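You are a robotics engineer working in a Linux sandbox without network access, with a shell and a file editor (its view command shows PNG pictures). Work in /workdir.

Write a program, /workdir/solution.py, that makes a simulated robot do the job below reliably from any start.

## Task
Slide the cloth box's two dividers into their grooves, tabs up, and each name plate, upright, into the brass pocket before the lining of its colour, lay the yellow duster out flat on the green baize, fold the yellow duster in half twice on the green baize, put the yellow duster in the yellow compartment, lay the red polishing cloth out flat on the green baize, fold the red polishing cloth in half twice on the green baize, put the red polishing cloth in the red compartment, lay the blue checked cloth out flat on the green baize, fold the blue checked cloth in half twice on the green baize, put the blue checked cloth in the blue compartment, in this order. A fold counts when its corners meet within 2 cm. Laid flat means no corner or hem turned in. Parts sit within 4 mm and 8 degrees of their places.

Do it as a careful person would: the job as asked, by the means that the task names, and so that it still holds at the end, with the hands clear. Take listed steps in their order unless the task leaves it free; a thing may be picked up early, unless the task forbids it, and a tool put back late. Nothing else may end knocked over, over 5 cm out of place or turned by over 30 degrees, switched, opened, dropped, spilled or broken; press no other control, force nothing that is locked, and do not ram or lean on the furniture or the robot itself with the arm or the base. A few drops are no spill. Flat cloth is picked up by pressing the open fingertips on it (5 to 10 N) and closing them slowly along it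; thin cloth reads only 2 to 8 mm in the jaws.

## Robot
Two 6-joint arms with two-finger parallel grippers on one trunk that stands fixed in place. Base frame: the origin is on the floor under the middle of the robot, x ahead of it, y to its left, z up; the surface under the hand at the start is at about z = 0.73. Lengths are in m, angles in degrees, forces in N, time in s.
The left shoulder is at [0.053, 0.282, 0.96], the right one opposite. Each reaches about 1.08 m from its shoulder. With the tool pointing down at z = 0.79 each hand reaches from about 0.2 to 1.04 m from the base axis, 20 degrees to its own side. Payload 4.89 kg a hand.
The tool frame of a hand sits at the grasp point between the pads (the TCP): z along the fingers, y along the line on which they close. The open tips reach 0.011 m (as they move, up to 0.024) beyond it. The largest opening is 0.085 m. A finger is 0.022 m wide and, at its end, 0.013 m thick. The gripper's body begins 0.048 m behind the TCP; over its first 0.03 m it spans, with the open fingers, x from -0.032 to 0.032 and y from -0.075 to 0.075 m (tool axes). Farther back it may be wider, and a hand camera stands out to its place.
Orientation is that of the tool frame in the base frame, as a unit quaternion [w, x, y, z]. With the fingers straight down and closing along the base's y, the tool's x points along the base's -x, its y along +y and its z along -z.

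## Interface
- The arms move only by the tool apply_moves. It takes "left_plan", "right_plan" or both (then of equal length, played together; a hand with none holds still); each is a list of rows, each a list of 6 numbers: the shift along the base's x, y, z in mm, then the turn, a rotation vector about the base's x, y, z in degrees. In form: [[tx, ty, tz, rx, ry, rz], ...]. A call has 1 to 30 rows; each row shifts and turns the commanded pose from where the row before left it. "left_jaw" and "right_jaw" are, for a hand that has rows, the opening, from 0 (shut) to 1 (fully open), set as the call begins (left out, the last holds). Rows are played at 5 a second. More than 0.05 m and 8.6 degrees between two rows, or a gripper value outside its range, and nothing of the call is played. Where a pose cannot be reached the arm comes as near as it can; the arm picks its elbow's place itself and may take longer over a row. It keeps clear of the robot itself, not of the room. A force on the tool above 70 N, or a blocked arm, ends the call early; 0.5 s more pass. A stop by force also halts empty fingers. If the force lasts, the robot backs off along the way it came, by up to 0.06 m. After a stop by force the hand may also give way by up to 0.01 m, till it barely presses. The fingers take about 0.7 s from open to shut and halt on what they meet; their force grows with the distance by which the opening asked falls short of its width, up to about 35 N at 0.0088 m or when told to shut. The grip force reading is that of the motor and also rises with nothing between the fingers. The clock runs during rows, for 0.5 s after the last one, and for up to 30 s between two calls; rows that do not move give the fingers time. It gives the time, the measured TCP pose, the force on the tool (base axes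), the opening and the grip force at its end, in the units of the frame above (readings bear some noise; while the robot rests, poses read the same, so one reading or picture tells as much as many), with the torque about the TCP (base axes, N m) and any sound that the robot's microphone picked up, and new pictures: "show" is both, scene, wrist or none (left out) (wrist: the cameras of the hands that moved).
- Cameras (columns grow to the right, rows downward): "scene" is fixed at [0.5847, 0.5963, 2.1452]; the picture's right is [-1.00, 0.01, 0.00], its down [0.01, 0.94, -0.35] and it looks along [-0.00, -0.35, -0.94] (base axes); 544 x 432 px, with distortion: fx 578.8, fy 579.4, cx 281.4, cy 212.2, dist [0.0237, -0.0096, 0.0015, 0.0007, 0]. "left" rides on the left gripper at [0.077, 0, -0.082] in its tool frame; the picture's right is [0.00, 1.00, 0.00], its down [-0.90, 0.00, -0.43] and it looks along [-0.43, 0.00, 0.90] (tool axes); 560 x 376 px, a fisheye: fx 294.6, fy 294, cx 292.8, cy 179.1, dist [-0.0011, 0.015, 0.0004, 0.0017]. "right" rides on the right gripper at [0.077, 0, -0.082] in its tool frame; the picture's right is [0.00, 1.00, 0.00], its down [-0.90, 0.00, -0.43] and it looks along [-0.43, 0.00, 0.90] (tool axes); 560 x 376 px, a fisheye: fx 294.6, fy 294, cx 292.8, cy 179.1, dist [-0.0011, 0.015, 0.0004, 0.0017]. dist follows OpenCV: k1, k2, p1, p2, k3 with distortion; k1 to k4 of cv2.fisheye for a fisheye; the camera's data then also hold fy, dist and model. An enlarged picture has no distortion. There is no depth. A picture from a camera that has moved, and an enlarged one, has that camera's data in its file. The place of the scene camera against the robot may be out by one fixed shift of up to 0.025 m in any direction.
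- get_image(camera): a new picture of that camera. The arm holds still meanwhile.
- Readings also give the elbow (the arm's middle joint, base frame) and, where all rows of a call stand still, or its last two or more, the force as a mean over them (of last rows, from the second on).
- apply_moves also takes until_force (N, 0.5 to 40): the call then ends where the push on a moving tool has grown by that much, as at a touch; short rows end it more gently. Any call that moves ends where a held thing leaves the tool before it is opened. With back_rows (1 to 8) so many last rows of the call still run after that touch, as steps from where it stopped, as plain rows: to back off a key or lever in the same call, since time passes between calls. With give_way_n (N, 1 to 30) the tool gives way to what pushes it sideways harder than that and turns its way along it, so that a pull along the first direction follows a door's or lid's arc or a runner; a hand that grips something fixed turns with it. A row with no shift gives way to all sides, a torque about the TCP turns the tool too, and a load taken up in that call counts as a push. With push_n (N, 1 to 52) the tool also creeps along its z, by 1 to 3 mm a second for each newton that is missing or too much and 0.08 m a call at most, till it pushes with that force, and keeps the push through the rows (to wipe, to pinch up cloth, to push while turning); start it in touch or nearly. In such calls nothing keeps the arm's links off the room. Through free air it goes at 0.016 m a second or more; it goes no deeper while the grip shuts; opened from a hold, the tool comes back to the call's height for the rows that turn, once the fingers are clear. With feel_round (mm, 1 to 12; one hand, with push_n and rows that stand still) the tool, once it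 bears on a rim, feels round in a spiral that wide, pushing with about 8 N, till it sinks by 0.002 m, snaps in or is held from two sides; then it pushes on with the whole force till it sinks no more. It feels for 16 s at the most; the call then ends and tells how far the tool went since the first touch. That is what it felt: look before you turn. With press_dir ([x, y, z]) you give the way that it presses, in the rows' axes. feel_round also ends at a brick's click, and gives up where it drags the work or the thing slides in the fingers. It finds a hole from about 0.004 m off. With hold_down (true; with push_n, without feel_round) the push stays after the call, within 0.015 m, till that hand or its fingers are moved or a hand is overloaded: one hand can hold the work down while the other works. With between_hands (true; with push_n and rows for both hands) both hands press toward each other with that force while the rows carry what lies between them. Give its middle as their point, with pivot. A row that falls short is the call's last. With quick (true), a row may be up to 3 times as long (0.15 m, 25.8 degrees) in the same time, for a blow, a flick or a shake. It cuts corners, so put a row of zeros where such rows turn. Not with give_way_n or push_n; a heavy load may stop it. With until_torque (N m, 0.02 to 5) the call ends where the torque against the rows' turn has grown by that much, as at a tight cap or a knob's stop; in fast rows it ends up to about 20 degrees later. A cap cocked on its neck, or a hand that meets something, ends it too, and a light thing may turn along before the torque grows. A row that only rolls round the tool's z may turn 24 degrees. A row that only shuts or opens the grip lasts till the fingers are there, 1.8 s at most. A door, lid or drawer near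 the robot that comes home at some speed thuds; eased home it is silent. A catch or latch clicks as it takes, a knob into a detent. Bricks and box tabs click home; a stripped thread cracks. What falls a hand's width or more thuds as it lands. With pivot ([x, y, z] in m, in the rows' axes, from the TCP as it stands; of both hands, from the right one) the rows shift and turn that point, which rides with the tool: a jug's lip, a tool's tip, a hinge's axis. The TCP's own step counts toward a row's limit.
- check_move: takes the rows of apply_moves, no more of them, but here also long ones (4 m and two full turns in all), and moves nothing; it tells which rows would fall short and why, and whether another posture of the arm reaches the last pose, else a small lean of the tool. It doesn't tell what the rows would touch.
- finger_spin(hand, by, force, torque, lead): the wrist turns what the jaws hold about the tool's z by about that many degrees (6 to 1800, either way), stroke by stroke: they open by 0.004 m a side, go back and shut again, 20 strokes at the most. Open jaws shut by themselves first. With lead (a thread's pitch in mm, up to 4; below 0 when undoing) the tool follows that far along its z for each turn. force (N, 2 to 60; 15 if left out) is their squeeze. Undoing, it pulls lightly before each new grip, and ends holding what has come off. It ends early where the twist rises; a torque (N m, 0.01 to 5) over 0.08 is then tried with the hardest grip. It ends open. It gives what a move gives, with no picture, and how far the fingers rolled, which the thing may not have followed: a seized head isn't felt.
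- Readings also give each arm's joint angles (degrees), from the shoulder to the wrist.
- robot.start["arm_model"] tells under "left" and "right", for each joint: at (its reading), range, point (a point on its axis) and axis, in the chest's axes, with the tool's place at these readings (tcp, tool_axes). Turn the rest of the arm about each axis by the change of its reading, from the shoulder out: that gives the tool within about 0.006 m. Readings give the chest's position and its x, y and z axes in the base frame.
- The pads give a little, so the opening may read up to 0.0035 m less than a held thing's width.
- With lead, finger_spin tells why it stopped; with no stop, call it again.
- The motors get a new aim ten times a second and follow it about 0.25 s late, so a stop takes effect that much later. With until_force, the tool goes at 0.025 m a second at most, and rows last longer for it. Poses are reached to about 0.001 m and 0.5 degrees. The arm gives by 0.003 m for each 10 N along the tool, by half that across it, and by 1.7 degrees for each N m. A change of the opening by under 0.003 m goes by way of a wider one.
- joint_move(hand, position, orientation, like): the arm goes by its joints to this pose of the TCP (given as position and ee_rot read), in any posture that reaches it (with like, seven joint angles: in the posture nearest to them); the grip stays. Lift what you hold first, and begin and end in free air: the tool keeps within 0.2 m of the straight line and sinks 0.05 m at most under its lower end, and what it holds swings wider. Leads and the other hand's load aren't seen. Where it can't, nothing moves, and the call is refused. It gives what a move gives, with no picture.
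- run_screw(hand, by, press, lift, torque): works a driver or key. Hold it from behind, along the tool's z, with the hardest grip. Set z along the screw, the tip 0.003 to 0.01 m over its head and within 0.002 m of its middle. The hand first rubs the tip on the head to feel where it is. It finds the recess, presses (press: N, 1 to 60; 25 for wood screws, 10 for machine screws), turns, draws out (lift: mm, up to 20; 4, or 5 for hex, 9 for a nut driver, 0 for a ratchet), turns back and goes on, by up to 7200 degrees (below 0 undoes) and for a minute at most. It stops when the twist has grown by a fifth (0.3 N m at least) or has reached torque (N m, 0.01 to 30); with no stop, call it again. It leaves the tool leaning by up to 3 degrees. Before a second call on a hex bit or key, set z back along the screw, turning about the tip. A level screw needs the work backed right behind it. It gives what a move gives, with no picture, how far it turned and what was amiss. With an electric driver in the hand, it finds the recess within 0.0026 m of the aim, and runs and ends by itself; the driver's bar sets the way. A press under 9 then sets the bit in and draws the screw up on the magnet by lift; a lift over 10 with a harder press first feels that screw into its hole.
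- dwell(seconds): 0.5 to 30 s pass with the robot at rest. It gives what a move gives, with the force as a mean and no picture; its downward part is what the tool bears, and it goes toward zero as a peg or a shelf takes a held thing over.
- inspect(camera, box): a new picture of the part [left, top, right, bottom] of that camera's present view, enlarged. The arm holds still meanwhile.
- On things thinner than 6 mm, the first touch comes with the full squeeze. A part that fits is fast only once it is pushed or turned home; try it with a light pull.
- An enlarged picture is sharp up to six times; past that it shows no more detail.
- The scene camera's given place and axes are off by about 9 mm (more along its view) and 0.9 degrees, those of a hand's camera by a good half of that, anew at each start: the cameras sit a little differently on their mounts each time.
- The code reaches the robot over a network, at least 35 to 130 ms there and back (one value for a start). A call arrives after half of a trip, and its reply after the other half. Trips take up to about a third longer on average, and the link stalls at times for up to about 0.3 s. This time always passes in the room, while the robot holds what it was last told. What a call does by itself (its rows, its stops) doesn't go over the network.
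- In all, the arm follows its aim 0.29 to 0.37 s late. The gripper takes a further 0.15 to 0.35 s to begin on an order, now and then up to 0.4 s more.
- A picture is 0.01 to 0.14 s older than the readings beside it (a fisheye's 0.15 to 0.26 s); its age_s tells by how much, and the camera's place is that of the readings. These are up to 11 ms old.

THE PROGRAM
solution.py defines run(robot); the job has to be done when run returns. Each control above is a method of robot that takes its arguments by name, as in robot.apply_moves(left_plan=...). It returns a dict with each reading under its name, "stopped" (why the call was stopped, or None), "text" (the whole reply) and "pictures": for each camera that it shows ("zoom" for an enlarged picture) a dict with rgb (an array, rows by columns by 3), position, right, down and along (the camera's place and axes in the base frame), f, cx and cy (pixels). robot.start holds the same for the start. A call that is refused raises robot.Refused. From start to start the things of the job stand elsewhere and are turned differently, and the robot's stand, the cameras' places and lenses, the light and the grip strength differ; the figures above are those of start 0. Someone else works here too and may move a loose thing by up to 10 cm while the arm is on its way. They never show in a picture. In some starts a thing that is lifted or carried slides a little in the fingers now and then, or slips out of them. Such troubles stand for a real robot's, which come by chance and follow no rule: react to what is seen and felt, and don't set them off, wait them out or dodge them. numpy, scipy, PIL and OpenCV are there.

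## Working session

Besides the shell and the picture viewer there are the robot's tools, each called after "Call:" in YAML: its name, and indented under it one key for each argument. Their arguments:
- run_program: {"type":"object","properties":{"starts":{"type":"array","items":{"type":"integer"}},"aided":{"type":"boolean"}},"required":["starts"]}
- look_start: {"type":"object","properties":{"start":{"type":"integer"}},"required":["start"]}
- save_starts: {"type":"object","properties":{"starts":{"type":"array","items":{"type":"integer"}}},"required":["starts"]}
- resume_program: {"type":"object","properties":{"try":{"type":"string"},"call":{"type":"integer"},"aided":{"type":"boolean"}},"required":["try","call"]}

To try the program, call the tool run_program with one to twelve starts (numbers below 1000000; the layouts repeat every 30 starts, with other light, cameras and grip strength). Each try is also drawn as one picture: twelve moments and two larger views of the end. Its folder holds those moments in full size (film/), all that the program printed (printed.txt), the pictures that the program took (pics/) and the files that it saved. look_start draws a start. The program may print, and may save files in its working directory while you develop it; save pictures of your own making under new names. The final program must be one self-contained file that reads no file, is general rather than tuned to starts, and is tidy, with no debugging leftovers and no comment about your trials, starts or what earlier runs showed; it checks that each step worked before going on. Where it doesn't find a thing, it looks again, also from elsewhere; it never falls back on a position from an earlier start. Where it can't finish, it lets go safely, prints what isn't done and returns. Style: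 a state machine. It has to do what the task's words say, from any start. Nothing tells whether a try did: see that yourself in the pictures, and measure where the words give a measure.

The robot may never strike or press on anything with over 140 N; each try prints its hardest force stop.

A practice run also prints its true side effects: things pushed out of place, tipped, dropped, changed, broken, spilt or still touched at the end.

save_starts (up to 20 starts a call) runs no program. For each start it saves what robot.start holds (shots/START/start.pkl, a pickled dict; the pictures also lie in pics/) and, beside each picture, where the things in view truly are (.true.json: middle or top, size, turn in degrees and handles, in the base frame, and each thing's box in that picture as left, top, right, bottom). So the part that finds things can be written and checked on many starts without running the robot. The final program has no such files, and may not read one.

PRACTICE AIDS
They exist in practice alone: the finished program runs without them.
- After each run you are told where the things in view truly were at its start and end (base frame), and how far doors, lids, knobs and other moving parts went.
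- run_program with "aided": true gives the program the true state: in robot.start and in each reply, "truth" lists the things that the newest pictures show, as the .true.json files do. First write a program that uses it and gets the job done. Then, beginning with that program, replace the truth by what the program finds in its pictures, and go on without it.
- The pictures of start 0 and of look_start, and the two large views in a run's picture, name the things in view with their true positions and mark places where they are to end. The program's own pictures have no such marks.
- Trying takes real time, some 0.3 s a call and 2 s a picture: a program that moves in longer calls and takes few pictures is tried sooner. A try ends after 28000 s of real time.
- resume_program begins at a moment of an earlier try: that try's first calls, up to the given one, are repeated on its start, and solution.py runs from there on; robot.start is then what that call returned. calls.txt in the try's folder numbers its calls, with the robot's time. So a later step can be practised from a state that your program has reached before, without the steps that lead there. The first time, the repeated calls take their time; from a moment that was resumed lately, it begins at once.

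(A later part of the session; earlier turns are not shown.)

```bash
cd /workdir; cat src/e_outline.py src/b_robot.py
```

```text
# ---------------------------------------------------------------- a cloth's outline

# Weights of red, green and blue that give a cloth's shading without its pattern.
PLAIN = {"yellow": (1, 0, 0), "red": (1, 0, 0), "blue": (-0.48, 0, 1)}

Corner = namedtuple("Corner", "tip legs angle blunt")


def patch_of(colour, views, plan, visible):
    """The cells of a plan that have a colour in all views in which they are visible."""
    shown = [morph(coloured(view.colours(plan.points), colour), cv2.MORPH_CLOSE,
                   2 * int((0.003 if colour == "blue" else 0.001) / plan.cell) + 1) for view in views]
    _S["picture"] = sum(v.colours(plan.points) * s[..., None] for v, s in zip(views, visible)) / np.maximum(np.sum(visible, 0), 1)[..., None]  #DBG
    return morph(np.all(shown | ~np.array(visible), axis=0) & np.any(visible, axis=0), cv2.MORPH_OPEN, 3)


def hem_lines(view, colour, plan):
    """The cells of a plan that lie in a thin dark line, as along the edge of a layer of cloth."""
    light = np.log(np.maximum(view.colours(plan.points) @ np.float32(PLAIN[colour]), 0) + 5)
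    depth = cv2.morphologyEx(cv2.GaussianBlur(light, (0, 0), 0.6), cv2.MORPH_BLACKHAT, np.ones((5, 5), np.uint8))
    offsets = np.indices((11, 11)).T - 5
    strokes = [np.maximum(1 - np.abs(offsets @ toward(angle)), 0) for angle in range(0, 180, 15)]
    lasting = np.max([cv2.filter2D(depth, -1, stroke / stroke.sum()) for stroke in strokes], axis=0)
    noise = np.median(lasting[coloured(view.colours(plan.points), colour)])
    return without_specks((np.minimum(lasting, depth) > 0.035 + noise) & view.sees(plan.points), 16)


def top_layer(views, colour, whole):
    """The outline of the uppermost layer of a folded cloth: what its middle is joined to without a hem between."""
    plan = Plan(whole.points.min(0) - 0.01, whole.points.max(0) + 0.01, whole.plan.points[0, 0, 2], 0.0008)
    nearest = np.argmin([np.linalg.norm(plan.points - view.pose.p, axis=-1) for view in views], axis=0)
    smooth = plan.region(whole.points) & ~np.choose(nearest, [hem_lines(view, colour, plan) for view in views])
    core = biggest_patch(cv2.erode(smooth.astype(np.uint8), np.ones((37, 37), np.uint8), borderValue=0))
    _S["picture"] = np.choose(nearest[..., None], [v.colours(plan.points) for v in views]) * (0.5 + 0.5 * smooth[..., None])  #DBG
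    return Outline(cv2.dilate(core.astype(np.uint8), np.ones((41, 41), np.uint8)), plan)


class Outline:
    """The outline of the biggest patch of a plan's cells, counter-clockwise."""

    def __init__(self, mask, plan):
        self.picture = _S["picture"]  #DBG
        contours, _ = cv2.findContours(biggest_patch(mask).astype(np.uint8), cv2.RETR_EXTERNAL, cv2.CHAIN_APPROX_NONE)
        if not contours:
            raise Astray("the cloth is not where it was looked for")
        self.plan, self.points = plan, plan.place(contours[0][:, 0])
        x, y = self.points.T
        area = np.sum(x * np.roll(y, -1) - y * np.roll(x, -1)) / 2
        self.points, self.area = self.points[::1 if area > 0 else -1], abs(area)
        self.mask = plan.region(self.points)
        rows, columns = np.nonzero(self.mask)
        self.middle = plan.place([columns.mean(), rows.mean()])
        self.corners = self.find_corners() if self.area > 0.002 else []

    def cut_off(self, views):
        """Whether it may go on beyond what the views or the plan take in."""
        unseen = ~np.any([view.sees(self.plan.points) for view in views], axis=0)
        unseen[[0, -1]] = unseen[:, [0, -1]] = True
        return np.sum(morph(unseen, cv2.MORPH_DILATE, 5) & self.mask) * self.plan.cell > 0.05

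    def covers(self, points):
        return sample(self.mask.astype(np.float32), self.plan.pixel(points)) > 0.5

    def gap(self, point):
        return np.linalg.norm(self.points - point, axis=1).min()

    def within(self, point):
        """The point itself if it is covered, else the nearest one that is."""
        return point if self.covers(point) else self.points[np.argmin(np.linalg.norm(self.points - point, axis=1))]

    def leg(self, index, sense):
        """The straight stretch that leaves the outline's point: a point of it, its way and its length."""
        run = np.roll(self.points, -index, axis=0)
        run = np.vstack([run[:1], run[:0:-1]]) if sense < 0 else run
        first = int(0.008 / self.plan.cell)
        last = first + 4
        while last < len(run) // 2:
            chord = run[last] - run[first]
            if np.abs((run[first:last] - run[first]) @ across(unit(chord))).max() > 0.002 + 0.02 * np.linalg.norm(chord):
                break
            last += 2
        part = run[first:min(last - 3, first + int(0.07 / self.plan.cell))]
        way = np.linalg.svd(part - part.mean(0))[2][0]
        return part.mean(0), way * np.sign(way @ (run[last] - run[0])), np.linalg.norm(run[last - 2] - run[0])

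    def find_corners(self):
        """The outline's convex bends, each with the two straight legs that meet in it."""
        arm = int(0.02 / self.plan.cell)
        before = self.points - np.roll(self.points, arm, axis=0)
        after = np.roll(self.points, -arm, axis=0) - self.points
        bend = np.degrees(np.arctan2(before[:, 0] * after[:, 1] - before[:, 1] * after[:, 0], np.sum(before * after, 1)))
        corners = []
        while bend.max() > 40:
            index = int(np.argmax(bend))
            bend[np.arange(index - arm, index + arm + 1) % len(bend)] = 0
            (p, u, a), (q, v, b) = self.leg(index, 1), self.leg(index, -1)
            angle = np.degrees(np.arccos(np.clip(u @ v, -1, 1)))
            tip = p + u * ((q - p) @ across(v)) / (u @ across(v)) if abs(u @ across(v)) > 0.76 else self.points[index]
            corners.append(Corner(tip, ((u, a), (v, b)), angle, self.gap(tip)))
        return corners

    def frame(self):
        """The corners of the smallest rectangle round it: near right, far right, far left, near left."""
        box = cv2.boxPoints(cv2.minAreaRect((self.points * 1000).astype(np.float32))).astype(float) / 1000
        return np.array(sorted(box, key=lambda p: heading(p - box.mean(0))))

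    def size(self):
        """The width and the length of its frame."""
        return sorted(np.linalg.norm(a - b) for a, b in sides(self.frame())[:2])

    def corner_near(self, point, within=0.035):
        near = [corner for corner in self.corners if np.linalg.norm(corner.tip - point) < within]
        return min(near, key=lambda corner: np.linalg.norm(corner.tip - point), default=None)

    def quadrilateral(self):
        """Its four outermost points, in the order of frame."""
        frame = self.frame()
        return np.array([self.points[np.argmax(self.points @ unit(p - frame.mean(0)))] for p in frame])

    def squared(self):
        """Where its four sides would meet if they ran straight on, and how much is missing at each of these points."""
        frame, tips = self.frame(), []
        for before, point, after in zip(np.roll(frame, 1, axis=0), frame, np.roll(frame, -1, axis=0)):
            axes = np.array([unit(after - point), unit(before - point)])
            outermost = self.points[np.argmin(self.points @ axes.sum(axis=0))]
            local = (self.points - outermost) @ axes.T
            lines = []
            for along, depth in (local.T, local.T[::-1]):
                near = (along > 0.022) & (along < 0.065) & (depth < 0.6 * along)
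                slope = np.clip(np.polyfit(along[near], depth[near], 1)[0], -0.1, 0.1) if near.sum() > 20 else 0.0
                lines.append((slope, np.median((depth - slope * along)[near]) if near.any() else 0.0))
            (a, b), (c, d) = lines
            tips.append(outermost + np.linalg.solve([[-a, 1], [1, -c]], [b, d]) @ axes)
        return np.array(tips), np.array([np.linalg.norm(tip - self.within(tip)) for tip in tips])

    def own_corners(self):
        """Where the cloth's corners lie if what is missing at each is turned in."""
        tips, missing = self.squared()
        return np.array([tip + unit(self.middle - tip) * max(gap, 2 * gap - 0.005) for tip, gap in zip(tips, missing)])

    def ends(self):
        """The middles of its two short sides, if it is oblong."""
        a, b, c, _ = frame = self.frame()
        return self.edge_middles(unit(max(b - a, c - b, key=np.linalg.norm)), frame.mean(0))

    def edge_middles(self, way, middle):
        """Where a line through middle enters and leaves it, moved sideways to the middle of those edges."""
        found = []
        for out in (-way, way):
            along, aside = (self.points - middle) @ out, (self.points - middle) @ across(way)
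            depth = np.median(along[(along > 0) & (np.abs(aside) < 0.02)])
            band = aside[(along > depth - 0.045) & (along < depth - 0.02)]
            found.append(middle + out * depth + across(way) * (np.percentile(band, 15) + np.percentile(band, 85)) / 2)
        return found

    def straying(self, polygon):
        """How far the outline gets from a polygon."""
        contour = (polygon * 1000).astype(np.float32)
        return max(abs(cv2.pointPolygonTest(contour, tuple(p), True)) for p in self.points[::3] * 1000) / 1000
# ---------------------------------------------------------------- the arms

WIDEST = 0.085
CAMERA = np.array([0.077, 0.0, -0.082])
HAND_BALLS = np.array([[0, 0.03, 0.005, 0.02], [0, -0.03, 0.005, 0.02], [0, 0.04, -0.04, 0.027],
                       [0, -0.04, -0.04, 0.027], [0, 0.03, -0.075, 0.036], [0, -0.03, -0.075, 0.036],
                       [0.082, 0, -0.092, 0.028], [-0.045, 0, -0.11, 0.024], [0, 0, -0.115, 0.045],
                       [0, 0, -0.16, 0.046], [0, 0, -0.2, 0.05], [0, 0, -0.26, 0.05]])
FINGER_BALLS = 4
CHAIN = np.vstack([np.linspace(a, b, n) for a, b, n in zip(np.eye(4), np.eye(4)[1:], (4, 5, 11))])


def tip_reach(opening):
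    """How far the fingertips stand beyond the TCP at this opening."""
    return np.sqrt(0.057 ** 2 - (opening / 2 - 0.005) ** 2) - 0.0325


@lru_cache(maxsize=64)
def hand_points(opening):
    """Points on the outside of the fingers, the gripper's body and the camera, in the tool's frame."""
    tip, half = tip_reach(opening), opening / 2
    profile = np.array([[half, tip], [half + 0.013, tip], [half + 0.015, tip - 0.033],
                        [half + 0.036, tip - 0.052], [0.066 + 0.1 * opening, -0.075]])
    line = np.vstack([np.linspace(a, b, n, endpoint=False) for a, b, n in zip(profile, profile[1:], (2, 4, 3, 6))])
    fingers = [(x * (1 + 12 * (tip - z)), side * y, z) for x in (-0.011, 0, 0.011) for side in (-1, 1) for y, z in line]
    palm = product((-0.036, 0, 0.036), (-0.024, -0.008, 0.008, 0.024), (-0.049,))
    camera = product((0.055, 0.07, 0.085, 0.104), (-0.024, -0.008, 0.008, 0.024), (-0.07,))
    return np.array([*fingers, *palm, *camera])


def tips_at(point, r, opening):
    """The pose that has the middle of the fingertips over point, and their lowest edge at its height."""
    lowest = 0.011 * abs(r[2, 0]) + (opening / 2 + 0.013) * abs(r[2, 1])
    return Pose(np.asarray(point) - tip_reach(opening) * r[:, 2] + lowest * UP, r)


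def straddling(layers, opening):
    """The lean at which one fingertip rests on so many layers of cloth, and the other on the table beside them."""
    return min(degrees(0.00095 * layers / (max(opening, 0.006) + 0.013)), 9.0)


def swing_and_twist(r):
    """Split tool axes into a lean (rotation vector, degrees) and a yaw before it."""
    axis = cross(-UP, r[:, 2])
    lean = unit(axis) * degrees(atan2(hypot(*axis), -r[2, 2]))
    return lean, heading(-(turn(-lean) @ r)[:, 0])


class Arm:
    """What one arm can reach, worked out from the robot's own model of it."""

    def __init__(self, model, chest):
        points = np.array(model["point"]) + chest
        pitch = np.array(model["axis"][1])
        tcp = np.array(model["tcp"]) + chest

        def in_plane(v):
            return np.linalg.norm(v - pitch * (v @ pitch))

        self.base = points[0]
        self.offset = (points[5] - points[0]) @ pitch
        self.upper, self.fore = in_plane(points[3] - points[1]), in_plane(points[4] - points[3])
        self.crank = in_plane(points[6] - points[5] - np.array(model["axis"][6])
                              * ((points[6] - points[5]) @ model["axis"][6]))
        self.hand_length = abs((tcp - points[5]) @ model["axis"][6])

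    def wrist(self, pose):
        return pose.p - self.hand_length * pose.r[:, 2]

    def heading(self, pose):
        out = (self.wrist(pose) - self.base)[:2]
        return heading(out) - degrees(np.arcsin(self.offset / max(hypot(*out), abs(self.offset))))

    def links(self, pose):
        """The axis of the arm's bending joints, that of the wrist's middle one, and the forearm's end."""
        pitch = at(across(toward(self.heading(pose))), 0)
        crank = unit(cross(pose.r[:, 2], pitch))
        return pitch, crank, self.wrist(pose) - self.crank * crank - self.offset * pitch

    def slack(self, pose):
        """Room left before a joint's end, in metres; below zero the pose is out of reach."""
        pitch, crank, end = self.links(pose)
        length = np.linalg.norm(end - self.base)
        roll = np.degrees(np.arccos(np.clip(-pose.r[:, 0] @ crank, -1, 1)))
        return min(self.upper + self.fore - 0.012 - length, length - 0.17, (168 - roll) / 500,
                   (0.9 - abs(pose.r[:, 2] @ pitch)) / 4)

    def balls(self, pose):
        """Balls (x, y, z, radius) that fill the hand and the forearm."""
        pitch, crank, end = self.links(pose)
        length = np.linalg.norm(end - self.base)
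        along = (end - self.base) / length
        run = (length ** 2 + self.upper ** 2 - self.fore ** 2) / (2 * length)
        elbow = self.base + run * along + np.sqrt(max(self.upper ** 2 - run ** 2, 0)) * cross(along, pitch)
        joints = [self.wrist(pose), end + self.offset * pitch, end, elbow]
        chain = CHAIN @ joints
        return np.vstack([np.column_stack([pose(HAND_BALLS[:, :3]), HAND_BALLS[:, 3]]),
                          np.column_stack([chain, np.full(len(chain), 0.055)])])

    def yaw(self, pose):
        """The tool's yaw, counted so that equal steps of it do not cross the wrist's stop."""
        ahead = self.heading(pose)
        return ahead + wrap(swing_and_twist(pose.r)[1] - ahead)

    def between(self, a, b, steps):
        """Poses from a to b, both included, in equal steps."""
        ends = [np.r_[pose.p, swing_and_twist(pose.r)[0], self.yaw(pose)] for pose in (a, b)]
        return [Pose(n[:3], turn(n[3:6]) @ pointing(n[6])) for n in np.linspace(*ends, steps + 1)]


class Body:
    """The robot: moves by poses, and takes pictures with corrected cameras."""

    def __init__(self, robot):
        self.robot = robot
        self.readings = robot.start
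        chest = np.array(robot.start["chest position"])
        self.arms = {hand: Arm(robot.start["arm_model"][hand], chest) for hand in HANDS}
        self.mounts = {camera: np.zeros(6) for camera in HANDS + ("scene",)}
        self.gains = {camera: np.ones(3) for camera in self.mounts}
        self.jaws = {hand: WIDEST for hand in HANDS}
        self.obstacles = {}
        self.wall = np.inf

    def pose(self, hand):
        w, x, y, z = self.readings[hand + "_ee_rot"]
        return Pose(self.readings[hand + "_position"], Rotation.from_quat([x, y, z, w]).as_matrix())

    def opening(self, hand):
        return self.readings[hand + "_opening"]

    def is_at(self, hand, pose, distance=0.015, angle=5.0):
        here = self.pose(hand)
        return np.linalg.norm(here.p - pose.p) < distance and np.linalg.norm(turn_between(here.r, pose.r)) < angle

    def force(self, hand):
        return np.array(self.readings.get(hand + "_mean force", self.readings[hand + "_contact_force"]))

    def reaches(self, hand, pose):
        """Whether an arm can take this pose and stay off the wall behind the table."""
        arm = self.arms[hand]
        if arm.slack(pose) <= 0:
            return False
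        return pose.p[0] < self.wall - 0.25 or np.max(arm.balls(pose)[FINGER_BALLS:] @ [1, 0, 0, 1]) < self.wall

    def passable(self, paths):
        """Whether the robot itself finds these paths in reach, from where its hands are."""
        rows = self.rows_along(paths, 0.5, 60.0)
        try:
            reply = self.robot.check_move(**{hand + "_plan": np.array(r[:30]).tolist() for hand, r in rows.items()})
        except self.robot.Refused:
            return False
        dbg("check", reply["text"][:150])  #DBG
        return "every row is in reach" in reply["text"]

    def clearance(self, poses):
        """The gap between the two arms at these poses."""
        a, b = (self.arms[hand].balls(poses[hand]) for hand in HANDS)
        return np.min(np.linalg.norm(a[:, None, :3] - b[:, :3], axis=2) - a[:, None, 3] - b[:, 3])

    def gap(self, points, without=()):
        """The gap between these points and the nearest obstacle; obstacles are lists of (pose, half size)."""
        middle, gap = points.mean(axis=0), np.inf
        for name, blocks in self.obstacles.items():
            for place, half in blocks if name not in without else ():
                if np.max(np.abs((middle - place.p) @ place.r) - half) < 0.13:
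                    out = np.abs((points - place.p) @ place.r) - half
                    gap = min(gap, np.min(np.linalg.norm(np.maximum(out, 0), axis=1) + np.minimum(out.max(axis=1), 0)))
        return gap

    def room(self, pose, opening, without=()):
        """The gap round a hand at this pose."""
        return self.gap(pose(hand_points(opening)), without)

    def outward(self, hand, point):
        return heading(np.asarray(point)[:2] - self.arms[hand].base[:2])

    def play(self, rows, jaws=None, **options):
        """Play rows for one hand or both; tells whether they ran to their end."""
        count = max(len(r) for r in rows.values())
        rows = {hand: list(r) + [np.zeros(6)] * (count - len(r)) for hand, r in rows.items()}
        orders = {hand + "_jaw": float(np.clip(width / WIDEST, 0, 1)) for hand, width in (jaws or {}).items()}
        self.jaws.update(jaws or {})
        for first in range(0, count, 30):
            plans = {hand + "_plan": [[float(v) for v in row] for row in r[first:first + 30]]
                     for hand, r in rows.items()}
            self.readings = self.robot.apply_moves(**plans, **orders, **options)
            orders = {}
            dbg_call(self, plans, jaws, options)  #DBG
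            if self.readings["stopped"]:
                return False
        return True

    def rows_along(self, paths, step, swing):
        """Rows that lead each hand through its poses, the hands keeping step with each other."""
        rows = {hand: [] for hand in paths}
        last = {hand: self.pose(hand) for hand in paths}
        for goals in zip(*paths.values()):
            goals = dict(zip(paths, goals))
            count = 1
            for hand, goal in goals.items():
                marks = self.arms[hand].between(last[hand], goal, 4)
                angle = 4.1 * max(np.linalg.norm(turn_between(a.r, b.r)) for a, b in zip(marks, marks[1:]))
                count = max(count, np.linalg.norm(goal.p - last[hand].p) / step, angle / swing)
            count = int(np.ceil(count))
            for hand, goal in goals.items():
                marks = self.arms[hand].between(last[hand], goal, count)
                rows[hand] += [np.r_[(b.p - a.p) * 1000, turn_between(a.r, b.r)] for a, b in zip(marks, marks[1:])]
            last = goals
        return rows

    def follow(self, paths, step=0.045, swing=8.0, jaws=None, rest=0, **options):
        """Lead hands through lists of poses; tells whether no stop came in between."""
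        rows = self.rows_along(paths, step, swing)
        dbg_goal(self, paths)  #DBG
        for hand in rows:
            rows[hand] += [np.zeros(6)] * rest
        return self.play(rows, jaws, **options)

    def travel(self, paths, **how):
        """Follow paths through free air, and make sure that the hands arrive."""
        done = self.follow(paths, **how)
        for hand, path in paths.items():
            if not (done and self.is_at(hand, path[-1])):
                raise Trouble(f"the {hand} hand did not get where it was sent")

    def hurry(self, paths, **how):
        """Travel well above the table, briskly if the hands are empty."""
        pace = {} if any(self.loaded(hand) for hand in paths) else {"step": 0.08, "swing": 17.0, "quick": True}
        self.travel(paths, **pace, **how)

    def shift(self, shifts, step=0.045, jaws=None, **options):
        """Shift hands from their commanded places."""
        count = max(1, int(np.ceil(max(np.linalg.norm(s) for s in shifts.values()) / step)))
        return self.play({hand: [np.r_[np.asarray(s) * 1000 / count, 0, 0, 0]] * count
                          for hand, s in shifts.items()}, jaws, **options)

    def stay(self, hands, rows=1, jaw=None, **options):
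        jaws = None if jaw is None else {hand: jaw for hand in hands}
        return self.play({hand: [np.zeros(6)] * rows for hand in hands}, jaws, **options)

    def press(self, hands):
        """Bear down with the fingertips on what lies just under them."""
        for _ in range(6):
            if all(self.force(hand)[2] > 3 for hand in hands):
                break
            self.stay(hands, 2, push_n=7)

    def pinch(self, hands):
        """Press the open fingertips down on cloth, and close them along it."""
        self.press(hands)
        self.stay(hands, 2, jaw=0, push_n=7)

    def sweep(self, ways, first, last, layers=0):
        """Pressing down, go from one opening to another with one finger at rest; ways point to the other finger.

        If the finger at rest stands on layers of cloth, the hand leans so that the other one stays on the table.
        """
        openings = np.linspace(first, last, int(np.ceil(abs(last - first) / 0.012)) + 1)
        for before, after in zip(openings, openings[1:]):
            lean = straddling(layers, after) - straddling(layers, before)
            rows = {hand: [np.r_[way * 500 * (after - before), 0, across(way) * lean, 0], np.zeros(6)]
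                    for hand, way in ways.items()}
            self.play(rows, {hand: after for hand in ways}, push_n=9 if layers and after < before else 7)

    def drag(self, shifts):
        """Press the shut fingertips on cloth, slide it along by these shifts, and lift them off."""
        self.press(list(shifts))
        self.shift({hand: at(shift, 0) for hand, shift in shifts.items()}, step=0.005, push_n=5)
        self.shift({hand: 0.04 * UP for hand in shifts})

    def loaded(self, hand):
        """Whether the fingers are shut on something."""
        return self.jaws[hand] == 0 and self.opening(hand) > 0.0006

    def look(self, camera, box=None):
        if box is None:
            reply = self.robot.get_image(camera=camera)
            _S["truth"] = reply.get("truth"); note_truth(reply)  #DBG
            picture = reply["pictures"][camera]
        else:
            picture = self.robot.inspect(camera=camera, box=[int(v) for v in box])["pictures"]["zoom"]
        grip = (self.pose(camera), self.opening(camera)) if camera in HANDS else None
        dbg_view(camera, picture, np.r_[self.mounts[camera], self.gains[camera]], grip)  #DBG
        return View(camera, picture, self.mounts[camera], self.gains[camera], grip)

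    def zoom(self, view, points, margin=0.015):
        """An enlargement, from a camera that still has this view, of these points and a margin round them."""
        pixels = view.project(np.asarray(points)[:, None] + margin * np.vstack([np.eye(3), -np.eye(3)])).reshape(-1, 2)
        low = np.clip(pixels.min(0), 0, view.size - 20)
        return self.look(view.camera, [*low, *np.clip(pixels.max(0), low + 19, view.size - 1)])

    def viewpoint(self, hand, target, distance, yaw=0.0, off_axis=15.0, lean=0.0, azimuth=None):
        """A pose from which the hand's camera sees target, off_axis degrees from the fingers' way."""
        sight = turn([0, -off_axis, 0]) @ UP
        away = self.outward(hand, target)
        for more in range(0, 61, 3):
            r = pointing(yaw, lean, yaw if azimuth is None else azimuth)
            r = turn(at(-across(toward(away)), 0) * more) @ r
            pose = Pose(np.asarray(target) - r @ (distance * sight + CAMERA), r)
            if self.reaches(hand, pose):
                return pose
        raise Trouble(f"the {hand} hand cannot get a view of that place")

    def stance(self, hand, point, yaw=0.0, lean=0.0, azimuth=0.0):
        """A pose with the TCP at point, leaned away from the shoulder no more than it takes."""
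        away = at(-across(toward(self.outward(hand, point))), 0)
        for more in range(0, 76, 3):
            pose = Pose(point, turn(away * more) @ pointing(yaw, lean, azimuth))
            if self.reaches(hand, pose):
                return pose
        raise Trouble(f"the {hand} hand cannot reach that place")
```

```bash
cd /workdir; sed -i '/left_behind/d' dev/t_cloth.py; cat dev/t_box3.py; cat exp/dj.py exp/e23.py exp/common.py; ls runs | sed 's/_start.*//' | sort | uniq -c | tail -8
```

```text
from t_ratio import *
import types
T=[]; seen=set(); lo,hi=int(sys.argv[1]),int(sys.argv[2]); px=int(sys.argv[3]); k=0
for d,colour,place,e,n,c in cases(sorted(g for r in sys.argv[4:] for g in glob.glob(f'../runs/{r}_start*'))):
    k+=1
    if not lo<=k<hi: continue
    f=L.Folder.__new__(L.Folder); f.cloth=types.SimpleNamespace(colour=colour,box=types.SimpleNamespace(compartment=lambda c:place))
    f.empty=get_view(L,e); v=get_view(L,n); f.view_into_box=lambda:v; f.open_corner=np.array([-1,-1.]); flip=''
    for l in open(d+'/log.txt'):
        m=re.match(r'\[c(\d+) .*carry.*\[(.*)\]$',l.strip())
        if m and int(m.group(1))<c: f.open_corner=np.array(m.group(2).split(),float)
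        m=re.match(r'\[c(\d+) .*fold two \w+ \[(.*)\]',l)
        if m and int(m.group(1))<c: w=np.array(m.group(2).split(),float)
    flip='F' if f.open_corner[1]*-w[1]>0 else ''
    tops=[]; real=L.top_layer; L.top_layer=lambda *a:(tops.append(real(*a)),tops[-1])[1]
    try: g=f.stowed_gap()
    except Exception as x: print(d,c,repr(x)); continue
    finally: L.top_layer=real
    plan=L.Plan(place.p[:2]-0.095,place.p[:2]+0.095,place.p[2]+0.004,0.19/px)
    im=np.ascontiguousarray(np.uint8(np.clip(v.colours(plan.points)*1.3,0,255))[...,::-1]); P=lambda p:tuple(int(x) for x in plan.pixel(p))
    for p in f.whole.points[::4]: cv2.circle(im,P(p),0,(255,255,255),-1)
    for p in tops[0].points[::6]: cv2.circle(im,P(p),0,(0,255,0),-1)
    u,s,_=f.mending; cv2.circle(im,P(u),4,(255,0,255),1); cv2.line(im,P(u),P(u+s),(0,255,255),2)
    t=np.ascontiguousarray(im[::-1,::-1]); cv2.putText(t,d.split('start')[1]+f':{c}{"m" if (d,e) in seen else flip} {g*1000:.0f}',(2,12),0,0.45,(255,255,255),1); T.append(t); seen.add((d,e))
n=2000//px
while len(T)%n: T.append(0*T[0])
cv2.imwrite('../v/a.png',np.vstack([np.hstack(T[i:i+n]) for i in range(0,len(T),n)])); print(k)
import pickle, os, traceback
class DevJob(Job):
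    cap=800; rigid=True; cloth=True; rotate=True; drops=0.0; skip=12; order=None
    def survey(self):
        body,table=self.body,self.table; S=start_number(); f=f'/workdir/dev/cal/s{S}.pkl'; real=table.survey
        def cached():
            if os.path.exists(f):
                m,g,table.middle,table.level,table.near=pickle.load(open(f,'rb')); body.mounts.update(m); body.gains.update(g); body.wall=table.near+TABLE_DEPTH-0.01
            else:
                real(); dbg_save(f,(body.mounts,body.gains,table.middle,table.level,table.near))
        table.survey=cached; state=Job.survey(self); dbg('cloths',[c.middle for c in self.cloths])
        parts=self.to_do[:5] if self.rigid else []
        if self.order: parts=[parts[k] for k in self.order]
        k=(S+S//3)%3 if self.rotate else 0
        self.to_do=parts+(self.cloths[k:]+self.cloths[:k] if self.cloth else [])
        if self.drops: self.arm_drops(S)
        return state
    def arm_drops(self,S):
        body=self.body; real=body.play; rng=np.random.default_rng(S+SEED); st={'due':None,'n':{}}
        def play(rows,jaws=None,**o):
            f=self.fitter
            if not (f and f.is_held()):
                st['due']=None; return real(rows,jaws,**o)
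            t=body.readings['t']; name=f.part.name
            if st['due'] is None:
                p=self.drops if name not in st['n'] else 0.0
                st['n'][name]=1; st['due']=t+rng.uniform(1.5,12 if 'divider' in name else 26) if rng.random()<p else 1e9
            n=max(len(r) for r in rows.values()); k=int((st['due']-t)/0.2)
            if k>=n+3 or jaws or 'until_force' in o and k>0 and f.lift()<0.03: return real(rows,jaws,**o)
            if k>0: real({h:list(r)[:k] for h,r in rows.items()},jaws,**o)
            dbg('DROP',name,(body.pose(f.hand)*(f.tool or f.grasp.tool).inverse())(f.part.middle)-self.table.at(0,0))
            st['due']=None; real({f.hand:[np.zeros(6)]*2},{f.hand:min(f.grasp.width+0.014,0.085)}); real({f.hand:[np.zeros(6)]},{f.hand:0})
            return False
        body.play=play
    def run(self):
        state=State.SURVEY
        while state is not State.DONE and self.body.readings['t']<self.cap:
            dbg("STATE", state.name, self.to_do and self.thing.name)
            try: state=getattr(self,state.name.lower())()
            except (Trouble,self.body.robot.Refused) as e: state=self.after_trouble(state,e)
            except (ValueError,TypeError,LookupError,AttributeError,NameError,cv2.error) as e:
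                dbg('BUG',traceback.format_exc()); self.setbacks+=5; state=self.after_trouble(state,e)
            if self.to_do and isinstance(self.thing,Part) and (self.setbacks>self.skip or self.searches>self.skip):
                dbg('SKIP',self.thing.name)
                if self.fitter and self.fitter.is_held():
                    h=self.fitter.hand; self.table.bring(h,self.body.stance(h,self.table.at(0.3,-0.4 if h=='right' else 0.45,0.12))); self.body.stay([h],1,jaw=0.085)
                state=self.finished()
SEED=100
def run(robot):
    j=DevJob(robot); j.rotate=False; j.cap=1900; j.skip=30
    j.run()
import pickle, os
def setup(robot):
    if 'arm_model' not in robot.start or 'left_position' not in robot.start:
        st=pickle.load(open(f'/workdir/shots/{start_number()}/start.pkl','rb'))
        r=robot.apply_moves(left_plan=[[0]*6])
        r['arm_model']=st['arm_model']; r['chest position']=st['chest position']; robot.start=r
    body=Body(robot); table=Table(body)
    f=f'/workdir/dev/cal/s{start_number()}.pkl'
    if os.path.exists(f):
        m,g,table.middle,table.level,table.near=pickle.load(open(f,'rb')); body.mounts.update(m); body.gains.update(g); body.wall=table.near+TABLE_DEPTH-0.01
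    else:
        table.survey(); dbg_save(f,(body.mounts,body.gains,table.middle,table.level,table.near))
    return body,table
     10 025
     12 026
     12 027
     12 028
     12 029
     12 030
     12 031
     12 032
```

```bash
cd /workdir; cat src/c_table.py; sed -n 1,140p src/d_things.py
```

```text
# ---------------------------------------------------------------- the table

BAIZE_HALF = (0.1525, 0.175)
TABLE_HALF_WIDTH = 0.52
TABLE_DEPTH = 0.54
NOMINAL_LEVEL = 0.73


def green_middle(views):
    """The middle of the baize as these views show it, or None."""
    plan = Plan((0.1, -1.0), (1.2, 1.0), NOMINAL_LEVEL, 0.004)
    green = sum(coloured(view.colours(plan.points), "green") for view in views) > 0
    rows, columns = np.nonzero(biggest_patch(morph(green, cv2.MORPH_OPEN, 5)))
    if len(rows) * plan.cell ** 2 < 0.04:
        return None
    low = plan.place([np.percentile(columns, 0.5), np.percentile(rows, 0.5)])
    high = plan.place([np.percentile(columns, 99.5), np.percentile(rows, 99.5)])
    if np.any(np.abs(high - low - 2 * np.array(BAIZE_HALF)) > 0.06):
        return None
    return (low + high) / 2


def calibrate(views, middle, level, level_sigma):
    """Fit the baize's place and the hand cameras' mounts to the baize's edges."""
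    def mount(numbers, hand):
        return numbers[4:10] if hand == "left" else numbers[10:16]

    for view in views:
        view.pose = view.given
    fit = fit_edges(views, [Edge(a, b, between("green", "pale")) for a, b in sides(rectangle(*BAIZE_HALF))],
                    lambda numbers: Pose.flat(*numbers[:4] + (*middle, level, 0)),
                    [0.03, 0.03, level_sigma, 3] + [4, 4, 4, 0.5, 0.5, 0.5] * 2, [0.03, 0.01, 0.003, 0.001],
                    lambda numbers, view: view.given.nudged(mount(numbers, view.camera)))
    dbg("calibration", fit.numbers, fit.found)  #DBG
    if np.sort(fit.found)[1] < 60:
        raise Trouble("too little of the baize's edge was seen")
    return fit.place, {hand: mount(fit.numbers, hand) for hand in HANDS}


class Table:
    """Where the baize and the table are, and the places where idle hands wait."""

    def __init__(self, body):
        self.body = body
        self.middle = self.level = self.near = None

    def at(self, x, y, height=0.0):
        """A point given from the middle of the baize."""
        return np.array([self.middle[0] + x, self.middle[1] + y, self.level + height])

    def shared_spot(self, height=0.0):
        """A point over the baize that both hands reach well."""
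        return self.at(-0.03, np.clip(-self.middle[1], -0.07, 0.07), height)

    def waiting_pose(self, hand, busy=()):
        """Where a hand waits: high up on its own side, and well clear of these poses of the other one."""
        base, here, side = self.body.arms[hand].base, self.body.pose(hand), SIDE[hand]
        spot = self.at(-0.08, 0.44 * side, 0.25)
        spot[1] = side * max(side * spot[1], abs(base[1]) + 0.08, *(side * pose.p[1] + 0.27 for pose in busy))
        way = spot[:2] - base[:2]
        pose = self.body.stance(hand, at(base[:2] + unit(way) * np.clip(hypot(*way), 0.4, 0.75), spot[2]))
        return here if here.p[2] > spot[2] - 0.03 and side * (here.p[1] - pose.p[1]) > -0.02 else pose

    def make_way(self, hand, *poses):
        """Send the other hand out of the way of one that is to take these poses."""
        self.send({OTHER[hand]: self.waiting_pose(OTHER[hand], [self.body.pose(hand), *poses])})

    def bring(self, hand, pose, jaw=None, rest=0, onward=()):
        """Send one hand to a pose, and the other out of its way there and on through more poses."""
        aside = self.waiting_pose(OTHER[hand], [self.body.pose(hand), pose, *onward])
        self.send({OTHER[hand]: aside, hand: pose}, None if jaw is None else {hand: jaw}, rest)

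    def send(self, goals, jaws=None, rest=0):
        """Bring hands to these poses over the top of things. What is held stays held."""
        body = self.body
        jaws = {hand: width for hand, width in (jaws or {}).items() if not body.loaded(hand)}
        goals = {hand: goal for hand, goal in goals.items() if hand in jaws or not body.is_at(hand, goal)}
        if not goals:
            return
        paths = {}
        for hand, goal in goals.items():
            here = body.pose(hand)
            paths[hand] = [self.raised(hand, here), self.raised(hand, goal), goal]
        keep = [k for k in range(2) if any(
            np.linalg.norm(path[k].p - (path[2] if k else body.pose(hand)).p) > 0.005 for hand, path in paths.items())]
        paths = {hand: [path[k] for k in keep + [2]] for hand, path in paths.items()}
        if len(paths) == 1 or body.passable(paths):
            body.hurry(paths, jaws=jaws, rest=rest)
            return
        for hand in sorted(paths, key=lambda hand: not body.passable({hand: paths[hand]})):
            body.hurry({hand: paths[hand]}, jaws={hand: jaws[hand]} if hand in jaws else None, rest=rest)

    def raised(self, hand, pose, height=0.125):
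        """The pose lifted to at least this height, and drawn toward the shoulder if the arm is too short for that."""
        arm, lifted = self.body.arms[hand], Pose(at(pose.p, max(pose.p[2], self.level + height)), pose.r)
        drawn = (lifted.shifted(at(unit((arm.base - pose.p)[:2]) * far, 0)) for far in np.arange(0, 0.06, 0.005))
        return next((pose for pose in drawn if arm.slack(pose) > 0), lifted)

    def untangle(self):
        """Move the hands up and apart by small steps, one at a time, until the arms are well clear of each other."""
        body = self.body
        for _ in range(8):
            poses = {hand: body.pose(hand) for hand in HANDS}
            if body.clearance(poses) > 0.04:
                return
            steps = [{hand: poses[hand].shifted(0.04 * unit(way))} for hand in HANDS
                     for way in product((-1, 0, 1), (-1, 0, 1), (0, 1)) if any(way)]
            for step in sorted(steps, key=lambda step: -body.clearance({**poses, **step})):
                (hand, pose), = step.items()
                if body.reaches(hand, pose) and body.room(pose, body.jaws[hand]) > 0.003 and body.passable({hand: [pose]}):
                    body.follow({hand: [pose]}, step=0.02)
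                    break

    def set_down(self, hand):
        """Lower what a hand holds until it touches, let go of it, and rise."""
        body = self.body
        body.shift({hand: (self.level + 0.03 - body.pose(hand).p[2]) * UP}, step=0.005, until_force=3)
        body.stay([hand], 1, jaw=body.opening(hand) + 0.015)
        body.shift({hand: 0.08 * UP})

    def supports(self, points, margin):
        """Which of these points are over the table, at least so far from its edges."""
        (low, high), points = self.bounds, np.asarray(points)[..., :2]
        return np.all((points > low + margin) & (points < high - margin), axis=-1)

    def find_baize(self):
        body = self.body
        views = [View(camera, picture) for camera, picture in body.robot.start["pictures"].items()]
        middle = green_middle(views)
        for sideways in (0.12, 0.12, -0.2):
            if middle is not None:
                break
            body.shift({hand: [0, sideways * SIDE[hand], 0] for hand in HANDS})
            views += [body.look(camera) for camera in HANDS + ("scene",)]
            middle = green_middle(views[-3:])
            middle = green_middle(views) if middle is None else middle
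        if middle is None:
            raise Trouble("the green baize was not found")
        self.middle, self.level = middle, NOMINAL_LEVEL

    def survey(self):
        """Find the baize, calibrate both hand cameras on it, and feel the table's height."""
        body = self.body
        self.find_baize()
        views = []
        for hand in HANDS:
            poses = [body.viewpoint(hand, self.at(0, 0), distance, yaw * SIDE[hand], 17, lean)
                     for yaw, distance, lean in ((70, 0.30, 0), (0, 0.27, 14), (-70, 0.30, 0), (0, 0.37, 0))]
            self.make_way(hand, *poses)
            for pose in poses:
                self.send({hand: pose}, rest=2)
                views.append(body.look(hand))
        for hand in HANDS:
            self.balance(hand, [view for view in views if view.camera == hand])
        baize, _ = calibrate(views, self.middle, self.level, 0.02)
        self.middle, self.level = baize.p[:2], baize.p[2]
        hand = "right" if body.reaches("right", Pose(self.at(0, -0.1, 0.1), pointing())) else "left"
        self.level = self.feel_level(hand)
        baize, mounts = calibrate(views, self.middle, self.level, 1e-6)
        self.middle = baize.p[:2]
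        body.mounts.update(mounts)
        self.near = self.find_near_edge(views)
        body.wall = self.near + TABLE_DEPTH - 0.01
        dbg("table", self.middle, self.level, self.near)  #DBG
        return views

    def balance(self, camera, views):
        """Set a camera's colours, and those of its views, so that the table top beside the baize is grey."""
        points = [self.at(x, y) for x, y in product(np.linspace(-0.13, 0.13, 20), (-0.23, -0.21, 0.21, 0.23, 0.25))]
        colours = np.vstack([view.colours(points) for view in views])
        white = np.median(colours[coloured(colours, "pale")], axis=0)
        self.body.gains[camera] = white.mean() / white
        for view in views:
            view.rgb = balanced(view.rgb, self.body.gains[camera])

    def feel_level(self, hand):
        body = self.body
        spot = Pose(self.at(0, 0.1 * SIDE[hand], 0.125), pointing())
        self.bring(hand, spot, 0.02)
        body.travel({hand: [Pose(at(spot.p, self.level + tip_reach(0.02) + 0.012), spot.r)]}, step=0.03)
        if body.shift({hand: -0.024 * UP}, step=0.003, until_force=3):
            raise Trouble("the table was not felt where it was seen")
        body.stay([hand], 3)
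        level = body.pose(hand).p[2] - tip_reach(0.02)
        dbg("touch", level, body.force(hand))  #DBG
        body.shift({hand: 0.1 * UP}, jaws={hand: WIDEST})
        return level

    def find_near_edge(self, views):
        edge = Edge(at((0, 0.17), 0), at((0, -0.17), 0), lambda a, b: coloured(a, "pale") & (a.sum(-1) > 1.1 * b.sum(-1)))
        guess = Pose(self.at(-BAIZE_HALF[0] - 0.017, 0))
        return fit_edges(views, [edge], lambda numbers: guess.shifted([numbers[0], 0, 0]), [0.01], [0.008, 0.002]).place.p[0]

    @property
    def bounds(self):
        """Two opposite corners of the table top."""
        return (np.array([self.near, self.middle[1] - TABLE_HALF_WIDTH]),
                np.array([self.near + TABLE_DEPTH, self.middle[1] + TABLE_HALF_WIDTH]))

    def overview(self, ahead=0.0):
        """Four views that cover the table between them."""
        views = []
        for sideways in (0.16, 0.4):
            self.send({hand: self.body.viewpoint(hand, self.at(ahead, sideways * SIDE[hand]), 0.48, 0, 14)
                       for hand in HANDS}, jaws={hand: WIDEST for hand in HANDS}, rest=2)
            views += [self.body.look(hand) for hand in HANDS]
        return views

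    def nearest_hand(self, point):
        return min(HANDS, key=lambda hand: np.linalg.norm(self.body.arms[hand].base[:2] - point[:2]))

    def close_views(self, point, distance, apart, hand=None):
        """Two views of a point, from either side of it."""
        body, hand = self.body, hand or self.nearest_hand(point)
        views = []
        for side in sorted((-1, 1), key=lambda side: side * (point[1] - body.pose(hand).p[1])):
            pose = body.viewpoint(hand, point + [0, side * apart / 2, 0], distance, 0, 16)
            self.bring(hand, pose, WIDEST, rest=2)
            views.append(body.look(hand))
        return views

    def free(self, plan, margin=0.002, without=()):
        """The cells of a plan that no obstacle stands on."""
        mask = np.ones(plan.shape, bool)
        for name, blocks in self.body.obstacles.items():
            for place, half in blocks if name not in without else ():
                mask &= ~plan.region(place(rectangle(*half[:2] + margin)))
        return mask

    def visible(self, view, plan):
        """The cells of a plan that a view shows, with no obstacle on or before them."""
        mask, eye, level = view.sees(plan.points), view.pose.p, plan.points[0, 0, 2]
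        for blocks in self.body.obstacles.values():
            for place, half in blocks:
                corners = place(np.array(list(product(*zip(-half - 0.003, half + 0.003)))))
                if half[2] > 0.005:
                    shadow = eye + (corners - eye) * (level - eye[2]) / (corners[:, 2:] - eye[2])
                    mask &= ~plan.region(cv2.convexHull(shadow[:, :2].astype(np.float32))[:, 0])
        return mask
# ---------------------------------------------------------------- the box, the blocks and the parts

COLOURS = ("yellow", "red", "blue")
LININGS = {"red": -0.176, "yellow": 0.0, "blue": 0.176}
WORDS = {"yellow": "DUST", "red": "ROUGE", "blue": "HANDS"}
RIM = 0.05
FLOOR = 0.006
HALF_TURN = Pose.flat(0, 0, 0, 180)


def solid(x, y, half_x, half_y, height):
    return Pose([x, y, height / 2]), np.array([half_x, half_y, height / 2])


def ring(half_x, half_y, z, middle=(0.0, 0.0), spacing=0.02):
    """Points round a rectangle."""
    return np.vstack([np.linspace(a, b, int(np.linalg.norm(b - a) / spacing) + 1, endpoint=False)
                      for a, b in sides(rectangle(half_x, half_y, z, middle))])


def any_of(*colours):
    return lambda rgb: np.any([coloured(rgb, colour) for colour in colours], axis=0)


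def none_of(*colours):
    return lambda rgb: ~any_of(*colours)(rgb)


def bounding(colour):
    """An edge test for the outline of something of one colour."""
    return lambda a, b: coloured(a, colour) & ~coloured(b, colour)


class Holder:
    """A loose thing that stands on the table and holds parts."""

    name, marks, edges, solids = "", (), (), ()
    least_shown = 0.3

    def __init__(self, body, table):
        self.body, self.table = body, table
        self.place = None
        self.parts = {}

    def put(self, place):
        self.place = place
        self.body.obstacles[self.name] = [(place * pose, half) for pose, half in self.solids]
        for part, seat in self.parts.items():
            self.body.obstacles[part.name] = [(place * seat * pose, half) for pose, half in part.solids]

    def give(self, part):
        self.parts.pop(part, None)
        self.body.obstacles.pop(part.name, None)

    def fit(self, views):
        """Refine its place from these views; tells whether they show it there."""
        fit = fit_edges(views, self.edges, lambda n: self.place.nudged([n[0], n[1], 0, 0, 0, n[2]]),
                        [6, 6, 3], (0.008, 0.003, 0.001))
        ways = np.array([unit(edge.b - edge.a) for edge in self.edges])
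        good = (min(fit.found @ np.abs(ways[:, :2])) > 10 and fit.found.sum() > self.least_shown * fit.expected.sum()
                and agreement(views, self.marks, fit.place) > 0.5)
        dbg("fit", self.name, good, fit.numbers, fit.found @ np.abs(ways[:, :2]), round(fit.found.sum() / max(fit.expected.sum(), 1), 2), round(agreement(views, self.marks, fit.place), 2), off_truth(self.name, fit.place))  #DBG
        if good:
            self.put(fit.place)
        return good

    def spot(self, views):
        """Search the table for it in these views, trying the likeliest places in turn; tells whether it was found."""
        low, high = self.table.bounds
        own, tried = [self.name] + [part.name for part in self.parts], []

        def free(plan):
            return np.all([self.table.free(plan, 0.025, own)]
                          + [np.linalg.norm(plan.points - place.p, axis=-1) > 0.06 for place in tried], axis=0)

        while len(tried) < 3:
            place, share = search(views, self.marks, low + 0.03, high - 0.03, self.table.level, free)
            dbg("search", self.name, round(share, 2), place.p, place.yaw, off_truth(self.name, place))  #DBG
            if share < 0.5:
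                break
            tried.append(place)
            self.put(place)
            if self.fit(views):
                return True
        if tried:
            self.put(tried[0])
        return False

    def locate(self, hand=None):
        """Look at it from near; if it is not there, search the table and look again."""
        for ahead in (0.0, 0.15, -0.06, None):
            if self.place:
                views = self.table.close_views(self.place.p + 0.02 * UP, *self.viewing, hand)
                if self.fit(views):
                    return views
            if ahead is not None:
                self.spot(self.table.overview(ahead))
        raise Trouble(f"the {self.name} was not found")

    def confirm(self, hand):
        """Refine its place from where a hand stands, or else locate it anew; tells whether the hand stayed."""
        if self.fit([self.body.look(hand)]):
            return True
        self.locate(hand)
        return False


class Box(Holder):
    """The cloth box: x runs from its red to its blue end, and the pockets are on its -y side."""

    name = "cloth box"
    viewing = (0.29, 0.2)
    # Cloths hide the labels, which make up most of its edges.
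    least_shown = 0.15
    marks = [(any_of(colour), ring(0.064, 0.068, FLOOR, (x, 0), 0.03)) for colour, x in LININGS.items()] + [
        (any_of("pale", *COLOURS), np.vstack([ring(0.04, 0.04, FLOOR, (x, 0), 0.06) for x in LININGS.values()])),
        (any_of("mahogany"), ring(0.265, 0.0915, RIM, spacing=0.04))]
    edges = silhouette(0.269, 0.0955, 0, RIM, between("mahogany", "pale")) + [
        Edge(a, b, between("pale", colour)) for colour, x in LININGS.items()
        for a, b in sides(rectangle(0.0535, 0.0573, FLOOR, (x, 0)))]
    solids = [solid(0, 0, 0.269, 0.0955, FLOOR)] + [
        *(solid(0, y, 0.269, 0.004, RIM) for y in (-0.0915, 0.0915)),
        *(solid(x, 0, 0.004, 0.0955, RIM) for x in (-0.265, 0.265)),
        *(solid(x, -0.1025, 0.0435, 0.007, 0.026) for x in LININGS.values())]
    grooves = [Pose.flat(x, 0, FLOOR, 90) for x in (-0.088, 0.088)]
    pockets = {colour: Pose([x, -0.1025, 0.007]) for colour, x in LININGS.items()}

    def compartment(self, colour):
        return self.place * Pose([LININGS[colour], 0, FLOOR])

    def lining(self, colour, plan):
        """The cells of a plan that lie on a compartment's floor but not on the label there."""
        floor, label = (plan.region(self.compartment(colour)(rectangle(*half))) for half in ((0.09, 0.09), (0.048, 0.052)))
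        return floor & ~label


class Block(Holder):
    """An oak block with slots along its x, in which parts stand at first."""

    viewing = (0.28, 0.14)
```

```bash
cd /workdir; for r in 030 031 032; do echo $r; ls runs/${r}_start*/dbg | sed 's/^[0-9]*_//; s/[0-9]*//g' | sort | uniq -c | sort -rn | head -14 | tr '\n' ' '; echo; done; cd dev; python3 t_box3.py 1 41 250 029 030 2>&1 | tail -3
```

```text
030
    168 _yellow.jpg     111 _ear.jpg      87 _red.jpg      80 _strip.jpg      77 _packet.jpg      70 _blue.jpg      65 _hover.jpg      61 _heap.jpg      60 _over.jpg      49 _flat.jpg      40 _stowed.jpg      40 _boxed.jpg      12 runs/_start/dbg:      11  
031
     60 _blue.jpg      56 _red.jpg      38 _yellow.jpg      19 _heap.jpg      15 _strip.jpg      13 _ear.jpg      13 _carried.jpg      12 runs/_start/dbg:      11       10 _packet.jpg       9 _flat.jpg       1 _stowed.jpg       1 _boxed.jpg 
032
    140 _strip.jpg      62 _peek.jpg      44 _blue.jpg      41 _red.jpg      28 _yellow.jpg      15 _heap.jpg      13 _packet.jpg      12 runs/_start/dbg:      11        7 _carried.jpg       3 _stowed.jpg       3 _boxed.jpg 
58
```

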